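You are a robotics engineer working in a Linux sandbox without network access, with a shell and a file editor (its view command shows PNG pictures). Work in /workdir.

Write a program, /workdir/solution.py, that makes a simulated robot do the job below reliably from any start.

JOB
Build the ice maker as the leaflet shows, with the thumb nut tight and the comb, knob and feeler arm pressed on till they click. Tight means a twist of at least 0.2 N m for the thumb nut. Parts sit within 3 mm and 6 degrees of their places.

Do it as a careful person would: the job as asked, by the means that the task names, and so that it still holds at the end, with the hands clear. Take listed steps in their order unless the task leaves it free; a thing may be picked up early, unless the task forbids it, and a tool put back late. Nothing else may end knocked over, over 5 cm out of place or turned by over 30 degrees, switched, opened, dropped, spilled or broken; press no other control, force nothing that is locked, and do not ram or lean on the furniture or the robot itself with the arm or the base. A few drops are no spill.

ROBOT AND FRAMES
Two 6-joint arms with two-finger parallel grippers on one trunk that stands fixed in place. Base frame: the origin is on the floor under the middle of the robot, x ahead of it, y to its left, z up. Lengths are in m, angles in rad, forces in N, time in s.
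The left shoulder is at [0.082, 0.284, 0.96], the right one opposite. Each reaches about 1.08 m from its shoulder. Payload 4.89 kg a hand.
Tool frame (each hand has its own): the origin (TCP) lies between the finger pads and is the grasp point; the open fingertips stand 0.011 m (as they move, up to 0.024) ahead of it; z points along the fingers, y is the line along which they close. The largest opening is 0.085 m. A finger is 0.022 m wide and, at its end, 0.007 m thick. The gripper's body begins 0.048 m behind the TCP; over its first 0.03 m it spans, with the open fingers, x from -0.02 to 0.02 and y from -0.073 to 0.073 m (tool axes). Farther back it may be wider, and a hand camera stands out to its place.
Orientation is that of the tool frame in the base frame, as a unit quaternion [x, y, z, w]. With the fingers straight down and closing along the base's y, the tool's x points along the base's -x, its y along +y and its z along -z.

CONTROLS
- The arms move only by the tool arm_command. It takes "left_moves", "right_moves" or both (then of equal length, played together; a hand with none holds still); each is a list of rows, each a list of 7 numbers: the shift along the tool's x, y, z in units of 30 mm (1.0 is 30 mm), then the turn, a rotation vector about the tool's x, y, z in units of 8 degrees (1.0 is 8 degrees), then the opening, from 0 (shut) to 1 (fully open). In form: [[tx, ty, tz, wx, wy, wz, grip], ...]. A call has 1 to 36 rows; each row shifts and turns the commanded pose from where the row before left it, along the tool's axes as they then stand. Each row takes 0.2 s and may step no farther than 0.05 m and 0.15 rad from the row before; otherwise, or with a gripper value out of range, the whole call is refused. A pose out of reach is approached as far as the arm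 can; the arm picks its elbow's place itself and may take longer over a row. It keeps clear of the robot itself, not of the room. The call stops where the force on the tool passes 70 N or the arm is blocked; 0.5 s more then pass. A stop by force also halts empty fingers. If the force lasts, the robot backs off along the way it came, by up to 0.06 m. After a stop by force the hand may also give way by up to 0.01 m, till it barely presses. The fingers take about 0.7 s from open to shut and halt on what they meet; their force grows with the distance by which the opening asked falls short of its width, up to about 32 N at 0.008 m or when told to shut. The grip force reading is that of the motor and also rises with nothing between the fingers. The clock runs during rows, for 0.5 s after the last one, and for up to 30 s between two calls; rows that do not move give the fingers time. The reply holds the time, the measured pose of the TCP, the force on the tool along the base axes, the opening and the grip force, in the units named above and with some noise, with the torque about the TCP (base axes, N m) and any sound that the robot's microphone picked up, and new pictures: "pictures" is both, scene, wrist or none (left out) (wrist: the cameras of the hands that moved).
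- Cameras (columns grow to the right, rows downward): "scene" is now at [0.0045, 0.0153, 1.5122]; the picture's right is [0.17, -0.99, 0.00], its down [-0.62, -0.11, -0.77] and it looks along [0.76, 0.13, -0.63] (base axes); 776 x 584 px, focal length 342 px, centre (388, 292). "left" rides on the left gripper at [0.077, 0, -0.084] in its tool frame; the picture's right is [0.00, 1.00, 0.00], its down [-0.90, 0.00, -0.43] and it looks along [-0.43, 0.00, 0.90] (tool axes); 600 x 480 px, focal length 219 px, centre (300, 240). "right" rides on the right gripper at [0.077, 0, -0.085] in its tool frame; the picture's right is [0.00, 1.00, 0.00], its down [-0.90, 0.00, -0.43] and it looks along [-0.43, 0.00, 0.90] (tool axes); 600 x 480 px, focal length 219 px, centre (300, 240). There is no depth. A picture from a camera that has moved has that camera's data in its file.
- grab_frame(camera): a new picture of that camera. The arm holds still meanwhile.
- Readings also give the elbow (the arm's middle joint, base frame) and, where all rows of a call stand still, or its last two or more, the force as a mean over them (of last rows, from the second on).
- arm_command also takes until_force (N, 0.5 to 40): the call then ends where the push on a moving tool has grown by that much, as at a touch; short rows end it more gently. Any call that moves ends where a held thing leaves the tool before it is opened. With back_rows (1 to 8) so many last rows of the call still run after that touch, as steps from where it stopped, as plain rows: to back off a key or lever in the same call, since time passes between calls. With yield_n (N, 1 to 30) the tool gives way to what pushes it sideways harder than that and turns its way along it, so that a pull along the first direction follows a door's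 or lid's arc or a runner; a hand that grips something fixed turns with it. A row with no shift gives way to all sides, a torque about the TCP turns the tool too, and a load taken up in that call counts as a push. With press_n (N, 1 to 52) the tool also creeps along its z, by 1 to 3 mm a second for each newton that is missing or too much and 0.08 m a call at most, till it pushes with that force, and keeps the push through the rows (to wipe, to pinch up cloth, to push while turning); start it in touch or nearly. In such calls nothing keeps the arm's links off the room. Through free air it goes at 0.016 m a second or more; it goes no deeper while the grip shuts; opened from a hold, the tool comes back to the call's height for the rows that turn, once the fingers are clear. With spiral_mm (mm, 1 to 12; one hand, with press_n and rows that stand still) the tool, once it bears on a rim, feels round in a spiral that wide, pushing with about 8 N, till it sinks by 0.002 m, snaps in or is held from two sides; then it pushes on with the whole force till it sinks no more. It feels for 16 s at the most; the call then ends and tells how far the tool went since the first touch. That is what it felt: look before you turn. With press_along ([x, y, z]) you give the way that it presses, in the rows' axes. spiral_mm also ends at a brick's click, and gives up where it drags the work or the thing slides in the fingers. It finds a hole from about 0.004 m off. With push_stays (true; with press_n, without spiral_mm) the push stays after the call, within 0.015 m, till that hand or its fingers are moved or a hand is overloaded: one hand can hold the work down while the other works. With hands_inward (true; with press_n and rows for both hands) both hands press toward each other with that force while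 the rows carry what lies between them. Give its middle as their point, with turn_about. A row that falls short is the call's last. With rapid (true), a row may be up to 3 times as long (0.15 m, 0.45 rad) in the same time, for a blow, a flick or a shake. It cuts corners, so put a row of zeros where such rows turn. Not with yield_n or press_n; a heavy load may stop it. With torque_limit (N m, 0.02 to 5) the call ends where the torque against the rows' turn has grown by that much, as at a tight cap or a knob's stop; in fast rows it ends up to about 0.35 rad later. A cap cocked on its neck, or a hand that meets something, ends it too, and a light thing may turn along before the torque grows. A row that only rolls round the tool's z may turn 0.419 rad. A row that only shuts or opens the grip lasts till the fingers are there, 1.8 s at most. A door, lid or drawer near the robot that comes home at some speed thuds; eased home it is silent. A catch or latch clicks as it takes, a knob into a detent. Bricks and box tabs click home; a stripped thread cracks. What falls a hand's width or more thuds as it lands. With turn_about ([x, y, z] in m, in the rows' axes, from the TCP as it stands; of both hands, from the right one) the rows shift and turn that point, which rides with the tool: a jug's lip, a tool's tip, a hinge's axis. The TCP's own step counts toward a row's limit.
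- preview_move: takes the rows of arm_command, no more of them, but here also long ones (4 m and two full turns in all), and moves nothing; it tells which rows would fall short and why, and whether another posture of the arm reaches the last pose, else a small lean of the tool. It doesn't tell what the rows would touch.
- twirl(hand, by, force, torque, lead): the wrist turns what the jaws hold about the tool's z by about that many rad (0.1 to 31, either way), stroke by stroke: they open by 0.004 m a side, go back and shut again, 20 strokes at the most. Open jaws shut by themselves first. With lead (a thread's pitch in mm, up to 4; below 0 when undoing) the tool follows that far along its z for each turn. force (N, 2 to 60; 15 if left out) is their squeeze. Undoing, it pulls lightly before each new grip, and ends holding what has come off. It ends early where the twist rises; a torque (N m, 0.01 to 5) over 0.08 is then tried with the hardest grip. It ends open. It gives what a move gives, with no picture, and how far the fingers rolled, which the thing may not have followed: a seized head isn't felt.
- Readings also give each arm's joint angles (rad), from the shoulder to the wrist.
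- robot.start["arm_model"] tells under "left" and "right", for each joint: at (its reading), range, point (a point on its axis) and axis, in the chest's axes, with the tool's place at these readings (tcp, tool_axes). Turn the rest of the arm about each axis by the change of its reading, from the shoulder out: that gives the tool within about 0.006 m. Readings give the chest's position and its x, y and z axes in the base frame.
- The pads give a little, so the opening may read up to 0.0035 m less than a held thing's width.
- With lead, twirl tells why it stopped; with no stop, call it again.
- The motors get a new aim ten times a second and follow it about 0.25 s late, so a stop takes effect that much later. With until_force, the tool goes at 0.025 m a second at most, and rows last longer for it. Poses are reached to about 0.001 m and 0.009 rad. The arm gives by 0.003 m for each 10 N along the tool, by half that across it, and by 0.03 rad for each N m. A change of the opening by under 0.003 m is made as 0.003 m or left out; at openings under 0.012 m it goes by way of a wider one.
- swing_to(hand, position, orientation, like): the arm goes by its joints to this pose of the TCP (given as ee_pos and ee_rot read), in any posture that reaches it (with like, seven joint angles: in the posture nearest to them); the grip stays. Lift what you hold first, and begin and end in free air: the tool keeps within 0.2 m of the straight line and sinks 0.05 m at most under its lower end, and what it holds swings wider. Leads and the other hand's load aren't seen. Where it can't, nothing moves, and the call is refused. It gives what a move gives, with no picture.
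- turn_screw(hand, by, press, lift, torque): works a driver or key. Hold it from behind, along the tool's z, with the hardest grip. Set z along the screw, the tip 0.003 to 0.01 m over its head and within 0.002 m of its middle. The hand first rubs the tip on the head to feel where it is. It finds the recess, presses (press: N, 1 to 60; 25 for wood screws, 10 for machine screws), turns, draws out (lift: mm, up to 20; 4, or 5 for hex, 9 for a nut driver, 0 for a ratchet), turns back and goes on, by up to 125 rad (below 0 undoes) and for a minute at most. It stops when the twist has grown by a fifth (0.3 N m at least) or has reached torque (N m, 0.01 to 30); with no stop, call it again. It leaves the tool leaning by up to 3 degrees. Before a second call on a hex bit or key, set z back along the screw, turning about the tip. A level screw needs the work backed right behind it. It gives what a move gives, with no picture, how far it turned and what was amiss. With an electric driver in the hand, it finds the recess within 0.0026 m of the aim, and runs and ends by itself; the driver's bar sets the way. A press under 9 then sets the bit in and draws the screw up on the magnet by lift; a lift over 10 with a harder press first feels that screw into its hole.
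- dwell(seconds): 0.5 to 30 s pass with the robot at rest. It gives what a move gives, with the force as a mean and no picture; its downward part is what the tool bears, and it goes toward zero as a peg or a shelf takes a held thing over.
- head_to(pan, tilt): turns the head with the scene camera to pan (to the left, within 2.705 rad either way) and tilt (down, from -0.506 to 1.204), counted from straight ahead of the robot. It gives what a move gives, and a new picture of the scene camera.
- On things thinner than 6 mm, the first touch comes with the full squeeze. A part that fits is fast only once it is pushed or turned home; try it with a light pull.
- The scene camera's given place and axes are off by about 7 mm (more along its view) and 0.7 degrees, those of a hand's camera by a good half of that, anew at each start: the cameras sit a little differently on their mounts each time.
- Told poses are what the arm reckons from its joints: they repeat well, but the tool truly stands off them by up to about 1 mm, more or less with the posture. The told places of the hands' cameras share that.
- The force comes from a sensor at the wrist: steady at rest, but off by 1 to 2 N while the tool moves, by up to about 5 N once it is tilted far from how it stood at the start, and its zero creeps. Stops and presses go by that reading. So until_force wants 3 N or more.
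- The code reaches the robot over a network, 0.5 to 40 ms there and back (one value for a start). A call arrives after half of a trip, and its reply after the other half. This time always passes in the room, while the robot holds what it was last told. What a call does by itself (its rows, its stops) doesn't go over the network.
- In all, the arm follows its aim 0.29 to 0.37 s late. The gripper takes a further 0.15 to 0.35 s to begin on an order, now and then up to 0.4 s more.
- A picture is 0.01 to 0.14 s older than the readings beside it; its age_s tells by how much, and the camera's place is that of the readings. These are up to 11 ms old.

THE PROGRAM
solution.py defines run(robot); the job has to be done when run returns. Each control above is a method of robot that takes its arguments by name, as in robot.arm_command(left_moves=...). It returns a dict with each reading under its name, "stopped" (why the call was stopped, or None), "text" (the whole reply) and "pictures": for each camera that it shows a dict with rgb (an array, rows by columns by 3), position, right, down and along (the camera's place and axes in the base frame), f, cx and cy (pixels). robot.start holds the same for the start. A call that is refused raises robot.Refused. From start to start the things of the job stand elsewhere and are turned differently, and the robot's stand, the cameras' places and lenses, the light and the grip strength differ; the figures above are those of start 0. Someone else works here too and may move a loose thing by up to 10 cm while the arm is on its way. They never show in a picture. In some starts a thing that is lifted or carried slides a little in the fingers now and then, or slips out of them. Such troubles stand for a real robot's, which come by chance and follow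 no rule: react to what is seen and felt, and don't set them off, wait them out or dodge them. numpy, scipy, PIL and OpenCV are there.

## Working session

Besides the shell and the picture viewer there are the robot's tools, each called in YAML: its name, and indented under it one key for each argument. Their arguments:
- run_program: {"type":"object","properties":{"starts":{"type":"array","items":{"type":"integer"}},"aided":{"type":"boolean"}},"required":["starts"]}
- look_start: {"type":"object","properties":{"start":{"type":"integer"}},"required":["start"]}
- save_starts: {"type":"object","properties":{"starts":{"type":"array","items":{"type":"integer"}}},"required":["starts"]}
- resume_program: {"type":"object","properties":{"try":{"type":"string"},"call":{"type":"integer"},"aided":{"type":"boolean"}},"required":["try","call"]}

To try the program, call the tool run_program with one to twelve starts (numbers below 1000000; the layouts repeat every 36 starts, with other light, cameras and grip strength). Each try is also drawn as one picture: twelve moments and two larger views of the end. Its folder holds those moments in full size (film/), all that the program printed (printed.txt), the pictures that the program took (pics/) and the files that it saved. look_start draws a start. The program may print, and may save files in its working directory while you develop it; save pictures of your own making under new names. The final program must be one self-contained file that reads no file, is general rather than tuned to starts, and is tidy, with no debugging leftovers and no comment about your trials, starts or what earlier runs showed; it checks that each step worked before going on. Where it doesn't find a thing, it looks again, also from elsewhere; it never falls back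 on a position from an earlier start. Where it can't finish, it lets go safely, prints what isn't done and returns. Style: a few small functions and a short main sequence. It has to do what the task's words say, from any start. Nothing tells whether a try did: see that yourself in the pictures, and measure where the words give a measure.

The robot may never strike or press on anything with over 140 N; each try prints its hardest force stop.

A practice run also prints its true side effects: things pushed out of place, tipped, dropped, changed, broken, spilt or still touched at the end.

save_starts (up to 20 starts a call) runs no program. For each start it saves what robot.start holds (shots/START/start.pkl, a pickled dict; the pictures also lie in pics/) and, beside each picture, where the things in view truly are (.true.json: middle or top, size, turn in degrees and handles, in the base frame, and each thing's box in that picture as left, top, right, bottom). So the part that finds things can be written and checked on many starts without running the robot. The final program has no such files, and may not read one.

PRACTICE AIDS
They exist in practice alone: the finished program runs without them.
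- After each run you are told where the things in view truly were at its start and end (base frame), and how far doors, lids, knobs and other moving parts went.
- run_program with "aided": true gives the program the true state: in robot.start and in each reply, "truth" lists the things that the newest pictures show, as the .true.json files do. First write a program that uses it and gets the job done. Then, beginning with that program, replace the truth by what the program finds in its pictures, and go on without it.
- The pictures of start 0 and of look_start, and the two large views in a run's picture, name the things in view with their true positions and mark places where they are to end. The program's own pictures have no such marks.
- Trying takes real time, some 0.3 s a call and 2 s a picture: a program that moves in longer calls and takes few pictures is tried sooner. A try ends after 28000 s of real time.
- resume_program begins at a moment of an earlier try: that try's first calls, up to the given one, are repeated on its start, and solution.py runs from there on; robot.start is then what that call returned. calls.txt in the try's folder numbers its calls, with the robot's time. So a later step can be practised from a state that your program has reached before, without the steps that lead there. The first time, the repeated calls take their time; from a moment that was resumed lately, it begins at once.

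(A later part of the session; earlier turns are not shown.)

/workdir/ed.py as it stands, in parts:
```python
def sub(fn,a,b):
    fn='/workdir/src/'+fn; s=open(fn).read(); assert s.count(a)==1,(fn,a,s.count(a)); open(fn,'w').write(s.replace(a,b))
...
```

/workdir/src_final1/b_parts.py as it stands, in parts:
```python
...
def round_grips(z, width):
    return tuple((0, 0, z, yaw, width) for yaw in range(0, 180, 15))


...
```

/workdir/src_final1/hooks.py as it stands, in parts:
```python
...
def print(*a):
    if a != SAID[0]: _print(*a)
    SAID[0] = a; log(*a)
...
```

```bash
cd /workdir && cat mk.sh && cat ed.py && sed -n 308,322p solution.py && grep -n "pinches=" src/b_parts.py && awk 'length>110{print FILENAME": "FNR": "length}' solution.py
```

```text
#!/bin/bash
cd /workdir; cat src/[a-h]_*.py > sol.py
if [ "$1" = final ]; then cp sol.py solution.py; elif [ -n "$1" ]; then cat sol.py src/hooks.py $2 > solution.py; fi
def sub(fn,a,b):
    fn='/workdir/src/'+fn; s=open(fn).read(); assert s.count(a)==1,(fn,a,s.count(a)); open(fn,'w').write(s.replace(a,b))
def cut(fn,a,b,new):
    fn='/workdir/src/'+fn; s=open(fn).read(); i=s.index(a); j=s.index(b,i) if b else len(s); open(fn,'w').write(s[:i]+new+s[j:])
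              place=(119, 4, 26.5), entry=9, slack=3.5)
COVER = Part("head cover", cover_shape(), [("pale", None)], holes=((0, 37.8, 40), (3, -8.1, 40)),
             grips=tuple((0, y, 23, 0, 54) for y in (0, 25, -25)),
             pinches=(*((0, y, 22, 0, 54) for y in (0, 35, -35)),
                      *((x, y, 20.2, None, 40.3) for x in (20, -20) for y in (45, -45))),
             place=(116, 0, 26.5), entry=57, play=8)
NUT = Part("thumb nut", nut_shape(), [("gold", None)],
           grips=round_grips(4, 24.7), pinches=(*round_grips(11.5, 24.7), *round_grips(7.5, 24.7), (0, 0, 8.4, None, 16.8)),
           place=(116, 38, 66.5), entry=17, proud=6.5, slack=4.2, period=0, plain=0.35)
KNOB = Part("size knob", knob_shape(), [("blue", None), ("dark", row((0,), 0, 0.3))],
            grips=round_grips(3.5, 22), pinches=(*round_grips(10, 22), *round_grips(4.5, 22), (0, 0, 7.4, None, 14.9)),
            place=(119, -8, 66.5), entry=11, proud=2, slack=3.5, period=0)
FEELER = Part("feeler arm", feeler_shape(), [("pale", None)],
              grips=((-29, 0, 2.5, 90, 5.6), (-70, 0, 2.5, 90, 5.6)),
              pinches=((0, 0, 10, 90, 15.8), (-50, 0, 7, 90, 5.6), (-122, 0, 7, 90, 15.2),
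111:            pinches=(*((x, 0, 6, 90, 12) for x in (0, 39.4, -39.4)), *((0, y, 19.3, 0, 23.9) for y in (6.5, -6.5))),
114:           grips=((0, 0, 23, 90, 38),), pinches=((0, 0, 31, 90, 38), (7, 0, 33, 0, 44.1)),
118:            pinches=((0, 22, 15.6, 0, 49.5), (0, 18, 15.6, 0, 49.5), (0, 18.3, 14.4, 0, 49.5), (0, 9, 13, 90, 29.7),
122:                  grips=round_grips(7, 15.7), pinches=round_grips(12, 15.7),
126:              pinches=((0, 0, 22, 90, 39.6), (0, 0, 29, 0, 36), (-4.5, -4, 19, 0, 44.6)),
130:             pinches=(*((0, y, 22, 0, 54) for y in (0, 35, -35)),
134:           grips=round_grips(4, 24.7), pinches=(*round_grips(11.5, 24.7), *round_grips(7.5, 24.7), (0, 0, 8.4, None, 16.8)),
137:            grips=round_grips(3.5, 22), pinches=(*round_grips(10, 22), *round_grips(4.5, 22), (0, 0, 7.4, None, 14.9)),
141:              pinches=((0, 0, 10, 90, 15.8), (-50, 0, 7, 90, 5.6), (-122, 0, 7, 90, 15.2),
solution.py: 268: 113
solution.py: 292: 116
solution.py: 299: 116
solution.py: 315: 124
solution.py: 318: 119
solution.py: 605: 112
solution.py: 745: 115
solution.py: 966: 111
solution.py: 1032: 114
solution.py: 1065: 118
solution.py: 1081: 111
solution.py: 1166: 112
solution.py: 1183: 112
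solution.py: 1200: 116
solution.py: 1247: 112
solution.py: 1262: 117
solution.py: 1403: 111
```

```bash
cd /workdir && python3 - <<'E'
import ed
ed.sub('b_parts.py',"grips=round_grips(4, 24.7), pinches=(*round_grips(11.5","grips=round_grips(4, 24.7),\n           pinches=(*round_grips(11.5")
ed.sub('b_parts.py',"grips=round_grips(3.5, 22), pinches=(*round_grips(10, 22)","grips=round_grips(3.5, 22),\n            pinches=(*round_grips(10, 22)")
E
./mk.sh final && python3 -c "import ast;ast.parse(open('solution.py').read());print('ok')" && wc -l solution.py && sed -n 1,500p solution.py
```

```text
ok
1471 solution.py
"""Builds the ice maker of the leaflet, part by part.

Every part is found by laying a model of its edges on the hand cameras' pictures. It is then
gripped from above, measured again in the fingers, lowered into its place and checked.
Lengths are in mm and angles in degrees; a pose is a 4 x 4 matrix.
"""
from contextlib import suppress
from dataclasses import dataclass
from functools import cache, cached_property
from itertools import product

import cv2
import numpy as np
from numpy.linalg import inv, norm
from scipy.spatial import ConvexHull
from scipy.spatial.transform import Rotation

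COUNTER = 885.0


class Mishap(Exception):
    """A step did not work out."""


class Moved(Mishap):
    """A thing was found again in another place."""


class Astray(Mishap):
    """A thing has to be looked for, first of all near this pose."""

    def __init__(self, part, near, what):
        super().__init__(f"the {part.name} {what}")
        self.part, self.near = part, near


# ---------------------------------------------------------------- poses and solids

def pose(shift=(0, 0, 0), turn=(0, 0, 0)):
    T = np.tile(np.eye(4), (*np.shape(turn)[:-1], 1, 1))
    T[..., :3, :3] = Rotation.from_rotvec(turn, degrees=True).as_matrix()
    T[..., :3, 3] = shift
    return T


def flat(x=0, y=0, z=0, yaw=0):
    return pose((x, y, z), (0, 0, yaw))


def raised(T, by):
    return pose((0, 0, by)) @ T


def backed(T, by):
    return T @ pose((0, 0, -by))


def turn_of(T):
    return Rotation.from_matrix(T[:3, :3]).as_rotvec(degrees=True)


def yaw_of(T):
    return np.degrees(np.arctan2(T[1, 0], T[0, 0]))


def tilt_of(T):
    return np.degrees(np.arccos(np.clip(T[2, 2], -1, 1)))


def carry(T, points):
    return np.asarray(points) @ T[:3, :3].T + T[:3, 3]


def unit(v):
    return v / (norm(v, axis=-1, keepdims=True) + 1e-12)


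def oblong(x0, x1, y0, y1, z):
    return np.array([(x0, y0, z), (x1, y0, z), (x1, y1, z), (x0, y1, z)], float)


def circle(x, y, r, z, corners=32):
    a = np.arange(corners) * 2 * np.pi / corners
    return np.c_[x + r * np.cos(a), y + r * np.sin(a), np.full(corners, z)]


def box(x0, x1, y0, y1, z0, z1):
    return oblong(x0, x1, y0, y1, z0), oblong(x0, x1, y0, y1, z1)


def disc(x, y, r, z0, z1):
    return circle(x, y, r, z0), circle(x, y, r, z1)


def slab(x0, x1, outline):
    return tuple(np.array([(x, y, z) for y, z in outline], float) for x in (x0, x1))


class Shape:
    """Convex prisms and marks on them, which run anticlockwise, with points strung along their edges."""

    def __init__(self, solids, marks=(), blank=None, gap=2.0):
        planes, edges, self.first = [], [], []
        for low, high in solids:
            low2, high2 = np.roll(low, -1, 0), np.roll(high, -1, 0)
            cap = unit(np.cross(low[1] - low[0], low[2] - low[1]))
            normals = np.vstack([unit(np.cross(low2 - low, high - low)), cap, cap])
            on = np.vstack([low, low[0], high[0]])
            normals *= np.sign(((on - (low + high).mean(0) / 2) * normals).sum(1))[:, None]
            self.first.append(len(planes))
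            planes += list(np.c_[normals, (normals * on).sum(1)])
            side = normals[:-2]
            for a, b, other in ((low, low2, normals[-2]), (high, high2, normals[-1]),
                                (low, high, np.roll(side, 1, 0))):
                edges.append(np.stack([a, b, side, other + 0 * side], 1))
        for mark in marks:
            out = 0 * mark + unit(np.cross(mark[1] - mark[0], mark[2] - mark[1]))
            edges.append(np.stack([mark, np.roll(mark, -1, 0), out, out], 1))
        self.planes, edges = np.array(planes), np.vstack(edges)
        self.corners = np.vstack([np.vstack(solid) for solid in solids])
        self.middle = (self.corners.min(0) + self.corners.max(0)) / 2
        self.size = np.ptp(self.corners, axis=0)

        counts = np.maximum(1, norm(edges[:, 1] - edges[:, 0], axis=1) / gap).round().astype(int)
        a, b, n1, n2 = np.repeat(edges, counts, 0).transpose(1, 0, 2)
        points = a + (b - a) * np.concatenate([(np.arange(n) + 0.5) / n for n in counts])[:, None]
        bend = (n1 * n2).sum(1)
        beyond = [self.holds(points + 0.4 * way) for way in (n1 + n2, n1 - n2, n2 - n1)]
        keep = (beyond[0] == beyond[1]) & (beyond[0] == beyond[2]) | (bend > 0.85)
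        if blank:
            keep &= ~Shape([blank], gap=99).holds(points)
        self.points, self.along = points[keep], unit(b - a)[keep]
        self.faces = n1[keep], n2[keep]
        self.inner = self.points - 1.2 * (n1 + n2)[keep]
        self.rounded = ((bend > 0.85) & (bend < 0.9999))[keep]

    def holds(self, points, margin=0.0):
        inside = (abs(points - self.middle) < self.size / 2 + margin).all(1)
        if inside.any():
            over = points[inside] @ self.planes[:, :3].T - self.planes[:, 3]
            inside[inside] = (np.maximum.reduceat(over, self.first, 1) < margin).any(1)
        return inside

    def hides(self, points, eye):
        rate = (eye - points) @ self.planes[:, :3].T + 1e-12
        cut = (self.planes[:, 3] - 0.15 - points @ self.planes[:, :3].T) / rate
        enter = np.maximum.reduceat(np.where(rate < 0, cut, 0), self.first, 1)
        leave = np.minimum.reduceat(np.where(rate > 0, cut, 1), self.first, 1)
        return (enter < leave).any(1)

    def seen_from(self, eye):
        one, two = (((eye - self.points) * face).sum(1) > 0 for face in self.faces)
        k = np.flatnonzero(np.where(self.rounded, one != two, one | two))
        return k[~self.hides(self.points[k], eye)]


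def clash(one, T1, two, T2, margin):
    """Whether two shapes at these poses come nearer to each other than the margin."""
    T = inv(T1) @ T2
    return one.holds(carry(T, two.points), margin).any() or two.holds(carry(inv(T), one.points), margin).any()


def tip_length(width):
    """How far the fingertips stand ahead of the TCP; they swing forward as they close."""
    return np.sqrt(57 ** 2 - (width / 2 - 6.3) ** 2) - 33.2


@cache
def hand_shape(width):
    h, tip = width / 2, tip_length(width)
    solids = [box(-21, 21, -45, 45, -80, -47), box(-38, 38, -45, 45, -200, -78)]
    for s in (1, -1):
        solids += [box(-11.2, 11.2, s * h, s * (h + 6.7), tip - 38, tip),
                   box(-8.5, 8.5, s * (h + 6.7), s * (h + 13.5), tip - 38, tip - 5.5),
                   slab(-19, 19, [(s * (h - 1), tip - 37), (s * (h + 15), tip - 36),
                                  (s * (h + 33), tip - 46), (s * 70, -78), (s * 4, -78)])]
    return Shape(solids, gap=3)


# The camera, the block opposite it and the knuckles, with the room that they sweep as the hand advances.
BULK = Shape([box(-59, 100, -18, 18, -200, -82), box(-19, 19, -72, 72, -200, -78)], gap=5)


# ---------------------------------------------------------------- the kit

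@dataclass(eq=False)
class Part:
    name: str
    shape: Shape
    tints: list                 # (colour, points that show it); no points stands for all over
    grips: tuple                # fingertips' x, y, z, the yaw of their closing line, the width held
    pinches: tuple = ()         # the same for two faces that can be taken from any side; no yaw: top and foot
    holes: tuple = ()           # points that look dark as long as the part stands on the counter
    place: tuple = (0, 0, 0)    # of its origin, in the mold's frame
    entry: float = 0.0          # how far above its place it is clear of what it goes into
    proud: float = 0.0          # how far above its place it stops before it is pressed or screwed
    slack: float = 2.5          # how much higher than that it may stop and still be on its way in
    play: float = 12.0          # how much wider than the part the fingers open
    period: int = 360           # the turn after which it looks the same; 0 if it is round
    plain: float = 0.45         # the least merit at which it counts as seen

    def tints_seen_from(self, eye, standing):
        holes = [("dark", np.array(self.holes))] if self.holes and standing else []
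        for colour, points in self.tints + holes:
            points = self.shape.inner if points is None else points
            yield colour, points[~self.shape.hides(points + 8 * unit(eye - points), eye)]


def row(xs, y, z):
    return np.array([(x, y, z) for x in xs], float)


def mold_shape():
    solids = [box(-79, 79, -38, -33.7, 0, 35.5), box(-79, 79, 33, 38, 0, 45.7), box(-78, 78, -33, 32, 0, 16),
              box(-117.5, -86.5, -19.4, 19.4, 0, 35.7), box(85.3, 146.6, -55.7, 55.7, 0, 25),
              box(85.2, 106.6, -77.7, -55.8, 0, 25), box(93, 99, -70, -64, 25, 36.7),
              box(98.8, 139.2, -18.3, 26.3, 25, 30.7), disc(116, -36, 11.2, 25, 30.7),
              disc(116, 38, 4.8, 25, 63.5), disc(116, 38, 2.4, 63.5, 82.7)]
    for s in (1, -1):
        solids += [box(s * 79, s * 85, -38, 38, 0, 33.7), box(s * 46.4, s * 63.6, 38, 40.6, 29.7, 65.2)]
        solids += [slab(x, x + 6, [(s * 38, 33.7), (s * 38, 45.7), (s * 6.3, 45.7), (s * 4.4, 43.8),
                                   (s * 4.4, 33.7)]) for x in (-85, 79)]
    marks = [oblong(-114.9, -89.1, -16.8, 16.8, 35.7), oblong(100.6, 137.4, -16.5, 24.5, 30.7),
             circle(116, -36, 8.3, 30.7)]
    return Shape(solids, marks, blank=box(-80, 80, -35, 34, -1, 31))


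def rake_shape():
    blade = [(-6, 8.9), (6, 8.9), (6, 19.6), (2.1, 30.8), (-2.1, 30.8), (-6, 19.6)]
    return Shape([box(-78.4, 78.4, -6, 6, 0, 8.9), box(-85, -78.4, -4, 4, 0, 7.8),
                  box(78.4, 85, -4, 4, 0, 7.8), box(85, 98, -3.4, 3.4, 0, 6.7)]
                 + [slab(x - 2.1, x + 2.1, blade) for x in 19.7 * np.arange(-3.5, 4)])


def cup_shape():
    return Shape([box(-15, 15, -19, 19, 17, 45.9), box(-10.9, 10.9, -14.7, 14.7, 0, 17),
                  box(15, 29.1, -8, 8, 28.8, 30.8), box(15, 29.1, -8, -6, 30.8, 38.7),
                  box(15, 29.1, 6, 8, 30.8, 38.7)], [oblong(-12.8, 12.8, -16.8, 16.8, 45.9)])


def comb_shape():
    return Shape([box(-74.8, 74.8, -5.9, 5.9, 8, 16.8), box(-74.8, 74.8, -5.9, -2.8, 0, 8),
                  box(-74.8, 74.8, 2.8, 5.9, 0, 8)]
                 + [box(x - 4.9, x + 4.9, 5.9, 23.8, 14.5, 16.8) for x in 19.7 * np.arange(-3, 4)])


TABS = [box(x - 0.8, x + 0.8, -3.3, 3.3, 15.3, 23.3) for x in (-4, 4)]
TAB_ENDS = Shape(TABS, blank=box(-5.2, 5.2, -4, 4, 15, 23), gap=0.8)


def thermostat_shape():
    return Shape([disc(0, 0, 7.7, 0, 15.3), *TABS], [circle(0, 0, 7.7, 2.5)],
                 blank=box(-5.2, 5.2, -4, 4, 15, 18.5), gap=1.3)


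def module_shape():
    return Shape([box(-17.8, 17.8, -19.7, 19.7, 0, 35.8), disc(0, -12, 4.1, 35.8, 40.2),
                  disc(0, -12, 3, 40.2, 50.4), box(-26.8, -17.8, -12.4, 4.4, 17.4, 23.5),
                  box(-26.8, -17.8, -12.4, -8.5, 8.3, 17.4), box(-26.8, -17.8, 0.5, 4.4, 8.3, 17.4)],
                 [oblong(-15.1, 15.1, 3.7, 12.1, 35.8)])


def cover_shape():
    walls = [box(25, 27, -52, 52, 0, 38.3), box(-27, -25, -52, 52, 19, 38.3)]
    for s in (1, -1):
        walls += [box(-25, 25, s * 50, s * 52, 0, 38.3), box(-27, -25, s * 7.3, s * 52, 0, 19)]
    holes = [circle(0, 37.9, 3.3, 40.3), circle(3, -8.1, 4.6, 40.3)]
    return Shape([box(-27, 27, -52, 52, 38.3, 40.3), *walls], holes + [hole[::-1] - (0, 0, 2) for hole in holes])


def nut_shape():
    return Shape([disc(0, 0, 12.3, 6.2, 16.8), disc(0, 0, 4.9, 0, 6.2)], [circle(0, 0, 3.1, 16.8)])


def knob_shape():
    return Shape([disc(0, 0, 11.1, 0, 13.6), (circle(0, 0, 11.1, 13.6), circle(0, 0, 10, 14.9))],
                 [circle(0, 0, 3, 0)[::-1]])


def feeler_shape():
    return Shape([box(-7.9, 7.9, -7.9, 7.9, 0, 17.3), box(-105.5, -7.9, -2.8, 2.8, 0.5, 12.1),
                  box(-139.2, -105.5, -7.6, 7.6, 0, 11.7)])


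def round_grips(z, width):
    return tuple((0, 0, z, yaw, width) for yaw in range(0, 180, 15))


MOLD = Part("mold", mold_shape(), [], grips=((28, 0, 14, 90, 76), (0, 0, 14, 90, 76), (28, -2, 22, 90, 80)))
RAKE = Part("ejector rake", rake_shape(), [("pale", None), ("blue", row((90, 94), 0, 5))],
            grips=tuple((x, 0, 3, 90, 12) for x in (0, 39.4, -39.4)),
            pinches=(*((x, 0, 6, 90, 12) for x in (0, 39.4, -39.4)), *((0, y, 19.3, 0, 23.9) for y in (6.5, -6.5))),
            place=(0, 0, 34.5), entry=12, slack=5, plain=0.3)
CUP = Part("fill cup", cup_shape(), [("pale", None)],
           grips=((0, 0, 23, 90, 38),), pinches=((0, 0, 31, 90, 38), (7, 0, 33, 0, 44.1)),
           place=(-102, 0, 20.5), entry=16, slack=7)
COMB = Part("stripper comb", comb_shape(), [("blue", None)],
            grips=((0, 18.3, 12, 0, 49.5), *((x, 9, 3, 90, 29.7) for x in (0, 39.4, -39.4))),
            pinches=((0, 22, 15.6, 0, 49.5), (0, 18, 15.6, 0, 49.5), (0, 18.3, 14.4, 0, 49.5), (0, 9, 13, 90, 29.7),
                     *((x, 0, 5, 90, 11.8) for x in (0, 40, -40))),
            place=(0, -36, 28.5), entry=8, proud=1.5, play=3)
THERMOSTAT = Part("thermostat", thermostat_shape(), [("red", circle(0, 0, 5, 9, 6))],
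                  grips=round_grips(7, 15.7), pinches=round_grips(12, 15.7),
                  place=(116, -36, 26.5), entry=5, period=180, plain=0.3)
MODULE = Part("drive module", module_shape(), [("dark", None), ("pale", row((-8, 8), 7, 35))],
              grips=((0, 0, 25.5, 0, 36), (2, 0, 12, 90, 39.6)),
              pinches=((0, 0, 22, 90, 39.6), (0, 0, 29, 0, 36), (-4.5, -4, 19, 0, 44.6)),
              place=(119, 4, 26.5), entry=9, slack=3.5)
COVER = Part("head cover", cover_shape(), [("pale", None)], holes=((0, 37.8, 40), (3, -8.1, 40)),
             grips=tuple((0, y, 23, 0, 54) for y in (0, 25, -25)),
             pinches=(*((0, y, 22, 0, 54) for y in (0, 35, -35)),
                      *((x, y, 20.2, None, 40.3) for x in (20, -20) for y in (45, -45))),
             place=(116, 0, 26.5), entry=57, play=8)
NUT = Part("thumb nut", nut_shape(), [("gold", None)],
           grips=round_grips(4, 24.7),
           pinches=(*round_grips(11.5, 24.7), *round_grips(7.5, 24.7), (0, 0, 8.4, None, 16.8)),
           place=(116, 38, 66.5), entry=17, proud=6.5, slack=4.2, period=0, plain=0.35)
KNOB = Part("size knob", knob_shape(), [("blue", None), ("dark", row((0,), 0, 0.3))],
            grips=round_grips(3.5, 22),
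            pinches=(*round_grips(10, 22), *round_grips(4.5, 22), (0, 0, 7.4, None, 14.9)),
            place=(119, -8, 66.5), entry=11, proud=2, slack=3.5, period=0)
FEELER = Part("feeler arm", feeler_shape(), [("pale", None)],
              grips=((-29, 0, 2.5, 90, 5.6), (-70, 0, 2.5, 90, 5.6)),
              pinches=((0, 0, 10, 90, 15.8), (-50, 0, 7, 90, 5.6), (-122, 0, 7, 90, 15.2),
                       *((0, y, z, 0, 15.8) for y in (4.8, -4.8) for z in (14.3, -1.5))),
              place=(96, -67, 26), entry=11, proud=2, slack=3.5, play=11)
STEPS = (RAKE, CUP, COMB, THERMOSTAT, MODULE, COVER, NUT, KNOB, FEELER)
CLICKING = (COMB, KNOB, FEELER)


# ---------------------------------------------------------------- seeing

MOUNT = pose((76.85, -0.14, -84.6), (0, -25.5, 0)) @ flat(yaw=90)
HAND_OUTLINE = np.array([       # stretches of the open hand's outline, in the tool frame
    (-10.97, 42.74, -24.19, -10.98, 42.77, 5.0), (-5.0, 42.71, 11.16, 6.0, 42.59, 10.91),
    (10.95, 43.18, 7.66, 10.96, 47.61, 7.84), (11.04, 49.05, 5.99, 11.03, 49.09, 0.02),
    (8.17, 58.11, -30.84, 7.42, 63.29, -32.25), (12.1, 73.6, -42.62, 12.39, 71.57, -56.28),
    (-11.93, 60.46, -53.34, -11.98, 61.91, -42.4), (17.7, 39.07, -55.8, 17.63, 32.29, -63.76),
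    (10.43, 6.5, -48.55, 10.63, 12.0, -48.5)]).reshape(-1, 2, 3)
LYING = (30, 30, 0.2, 0.1, 0.1, 30)     # how far a thing on the counter may be off a guess
LOOSE = (10, 10, 10, 15, 15, 15)        # the same for one that has fallen
ABOVE = (0, 0, COUNTER + 5000)
CELL, PAD = 2.0, 90


def sample(image, uv):
    uv = uv.astype(np.float32)
    return cv2.remap(image, uv[..., 0], uv[..., 1], cv2.INTER_CUBIC, borderMode=cv2.BORDER_REPLICATE)


def grain(rgb):
    """Edge direction at each pixel as cosine and sine of its double; near 0 where no edge is."""
    log = cv2.GaussianBlur(np.log(np.maximum(rgb, 0) + 25), (0, 0), 0.7)
    gx, gy = cv2.Sobel(log, -1, 1, 0, scale=1 / 8), cv2.Sobel(log, -1, 0, 1, scale=1 / 8)
    xx, yy, xy = ((a * b).mean(2) for a, b in ((gx, gx), (gy, gy), (gx, gy)))
    return np.dstack([xx - yy, 2 * xy]) / (xx + yy + 0.02 ** 2)[..., None]


def doubled(n):
    return np.stack([n[..., 0] ** 2 - n[..., 1] ** 2, 2 * n[..., 0] * n[..., 1]], -1)


class View:
    """One picture of a hand camera, with the pose that the hand had."""

    def __init__(self, picture, tcp, mount, width):
        self.rgb = picture["rgb"].astype(np.float32)
        self.f, self.centre = picture["f"], np.array([picture["cx"], picture["cy"]]) - 0.5
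        told = np.stack([picture["right"], picture["down"], picture["along"]], 1)
        self.tool = pose(tcp, turn_of(told @ MOUNT[:3, :3].T))
        self.camera = self.tool @ mount
        self.hand = hand_shape(round(width)), self.tool

    def pixel(self, points):
        local = carry(inv(self.camera), points)
        return self.centre + self.f * local[..., :2] / np.maximum(local[..., 2:], 10)

    def shows(self, points, others):
        """Which of these points are in the picture and hidden by none of the other things."""
        seen = (abs(self.pixel(points) - self.centre) < self.centre - 3).all(1)
        for shape, T in others:
            seen &= ~shape.hides(carry(inv(T), points), (inv(T) @ self.camera)[:3, 3])
        return seen

    def across(self, points, along):
        """Pixels of these edge points and the edges' normals there."""
        uv = self.pixel(points)
        return uv, unit(self.pixel(points + 0.1 * along) - uv) @ [[0, -1], [1, 0]]

    def edges_of(self, shape, T, others):
        k = shape.seen_from((inv(T) @ self.camera)[:3, 3])
        points, along = carry(T, shape.points[k]), shape.along[k] @ T[:3, :3].T
        end_on = abs((unit(points - self.camera[:3, 3]) * along).sum(1)) > 0.96
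        keep = self.shows(points, [self.hand, *others]) & ~end_on
        return points[keep], along[keep]

    def nearest_edge(self, uv, n, reach):
        """Distance along n to the likeliest edge within reach (pixels), and its contrast."""
        s = np.arange(-2 * reach - 2, 2 * reach + 2.5) / 2
        line, side = uv[:, None] + s[:, None] * n[:, None], n[:, None] @ [[0, 1], [-1, 0]]
        profile = sum(sample(self.rgb, line + d * side) for d in (-1, 0, 1)) / 3
        slope = norm(profile[:, 2:] - profile[:, :-2], axis=2) / np.sqrt(3)
        a, b, c, s = slope[:, :-2], slope[:, 1:-1], slope[:, 2:], s[2:-2]
        merit = np.where((b > a) & (b >= c), np.sqrt(b) * np.exp(-(s / reach) ** 2), 0)
        best = np.arange(len(uv)), merit.argmax(1)
        a, b, c = a[best], b[best], c[best]
        return s[best[1]] + np.clip((a - c) / (a - 2 * b + c - 1e-6), -1, 1) / 4, b * (merit[best] > 0)

    def pull(self, points, along, about, reach):
        """Normal equations for the shift and turn that bring edge points onto the picture's edges."""
        uv, n = self.across(points, along)
        off, contrast = self.nearest_edge(uv, n, reach)
        weight = contrast ** 2 / (contrast ** 2 + 64) / (1 + (4 * off / reach) ** 2)
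        depth = carry(inv(self.camera), points)[:, 2:]
        push = np.c_[self.f * n, -(n * (uv - self.centre)).sum(1)] / depth @ self.camera[:3, :3].T
        axes = about[:3, :3]
        J = np.c_[push @ axes, np.radians(np.cross(points - about[:3, 3], push)) @ axes]
        return J.T * weight @ J, J.T @ (weight * off)

    @cached_property
    def grain(self):
        return grain(self.rgb)

    @cached_property
    def clear(self):
        """1 at the pixels that the hand does not cover."""
        uv = np.dstack(np.meshgrid(*(np.arange(1.5, n, 4) for n in self.rgb.shape[1::-1])))
        far = carry(self.camera, 300 * np.dstack([(uv - self.centre) / self.f, 1 + 0 * uv[..., 0]]))
        clear = self.shows(far.reshape(-1, 3), [self.hand]).reshape(uv.shape[:2])
        return cv2.resize(cv2.erode(clear.astype(np.float32), None), None, fx=4, fy=4)


def calibrate(picture):
    """The camera's true pose on the hand, from the outline of the open fingers."""
    view = View(picture, (0, 0, 0), MOUNT, 85)
    view.camera = MOUNT
    start, end = HAND_OUTLINE[:, None, 0], HAND_OUTLINE[:, None, 1]
    points = (start + (end - start) * np.linspace(0.04, 0.96, 14)[:, None]).reshape(-1, 3)
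    along = np.repeat(unit(end - start)[:, 0], 14, 0)
    points, along = np.vstack([points, points * (1, -1, 1)]), np.vstack([along, along * (-1, 1, -1)])
    log = cv2.GaussianBlur(np.log(view.rgb.mean(2) + 20), (0, 0), 2)
    slope = np.dstack([cv2.Sobel(log, -1, 1, 0), cv2.Sobel(log, -1, 0, 1)])
    slope /= norm(slope, axis=2, keepdims=True) + 0.4
    shifts = np.mgrid[-9:10, -9:10, -20:21:2].reshape(3, -1).T @ MOUNT[:3, :3].T
    merit = (sample(slope, view.pixel(points - shifts[:, None])) * view.across(points, along)[1]).sum((1, 2))
    about, stiff = pose(MOUNT[:3, 3]), np.diag(1 / np.square((10, 10, 10, 0.6, 0.6, 0.6)))
    move = np.r_[-shifts[merit.argmax()], 0, 0, 0]
    for reach in (5, 4, 3, 3, 2, 2, 1.5, 1.5):
        moved = carry(about @ pose(move[:3], move[3:]) @ inv(about), points)
        uv, n = view.across(moved, along)
        bright, dark = sample(view.rgb, np.stack([uv + reach * n, uv - reach * n])).mean(2)
        keep = (bright > dark + 15) & view.shows(moved, [])
        H, b = view.pull(moved[keep], along[keep], about, reach)
        move += np.linalg.solve(H + stiff, b - stiff @ move)
    return about @ inv(pose(move[:3], move[3:])) @ inv(about) @ MOUNT


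def fit(shape, T, views, spread=LYING, others=(), reaches=(3, 2, 2, 1.5, 1.5), about=None):
    """Moves a shape from pose T, as far as spread allows, till its edges lie on the pictures'."""
    about = pose(carry(T, shape.middle)) if about is None else about
    stiff, move, start = np.diag(1 / np.square(spread)), np.zeros(6), inv(about) @ T
    for i, reach in enumerate(reaches):
        if i % 3 == 0:
            edges = [(view, *view.edges_of(shape, T, others)) for view in views]
            edges = [(v, carry(inv(T), p), d @ T[:3, :3]) for v, p, d in edges if len(p)]
        H, b = stiff, -stiff @ move
        for view, points, along in edges:
            more = view.pull(carry(T, points), along @ T[:3, :3].T, about @ pose(move[:3]), reach)
            H, b = H + more[0], b + more[1]
        move = move + np.linalg.solve(H, b)
        T = about @ pose(move[:3], move[3:]) @ start
    return T


def likeness(shape, T, views, others=(), moves=np.eye(4)[None]):
    """How well the pictures show the shape's edges, from 0 up to 1, after each of these moves."""
    total, count, turns = np.zeros(len(moves)), 5, moves[:, :3, :3].transpose(0, 2, 1)
    for view in views:
        points, along = view.edges_of(shape, T, others)
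        if len(points):
            uv, n = view.across(points @ turns + moves[:, None, :3, 3], along @ turns)
            total, count = total + (sample(view.grain, uv) * doubled(n)).sum((1, 2)), count + len(points)
    return total.squeeze() / count


def grid_of_moves(x=(0,), y=(0,), z=(0,), tip=(0,), yaw=(0,)):
    return np.array([pose(move[:3], (0, *move[3:])) for move in product(x, y, z, tip, yaw)])


NUDGES = grid_of_moves(x=range(-5, 6), y=range(-5, 6))


def refine(shape, T, views, others=(), moves=NUDGES, spread=LYING, about=None, doubts=0):
    """Tries all these moves, so as not to take one edge for another, and fits the best."""
    about = pose(carry(T, shape.middle)) if about is None else about
    moves = about @ moves @ inv(about)
    move = moves[(likeness(shape, T, views, others, moves) - doubts).argmax()]
    return fit(shape, move @ T, views, spread, others, about=about)
```

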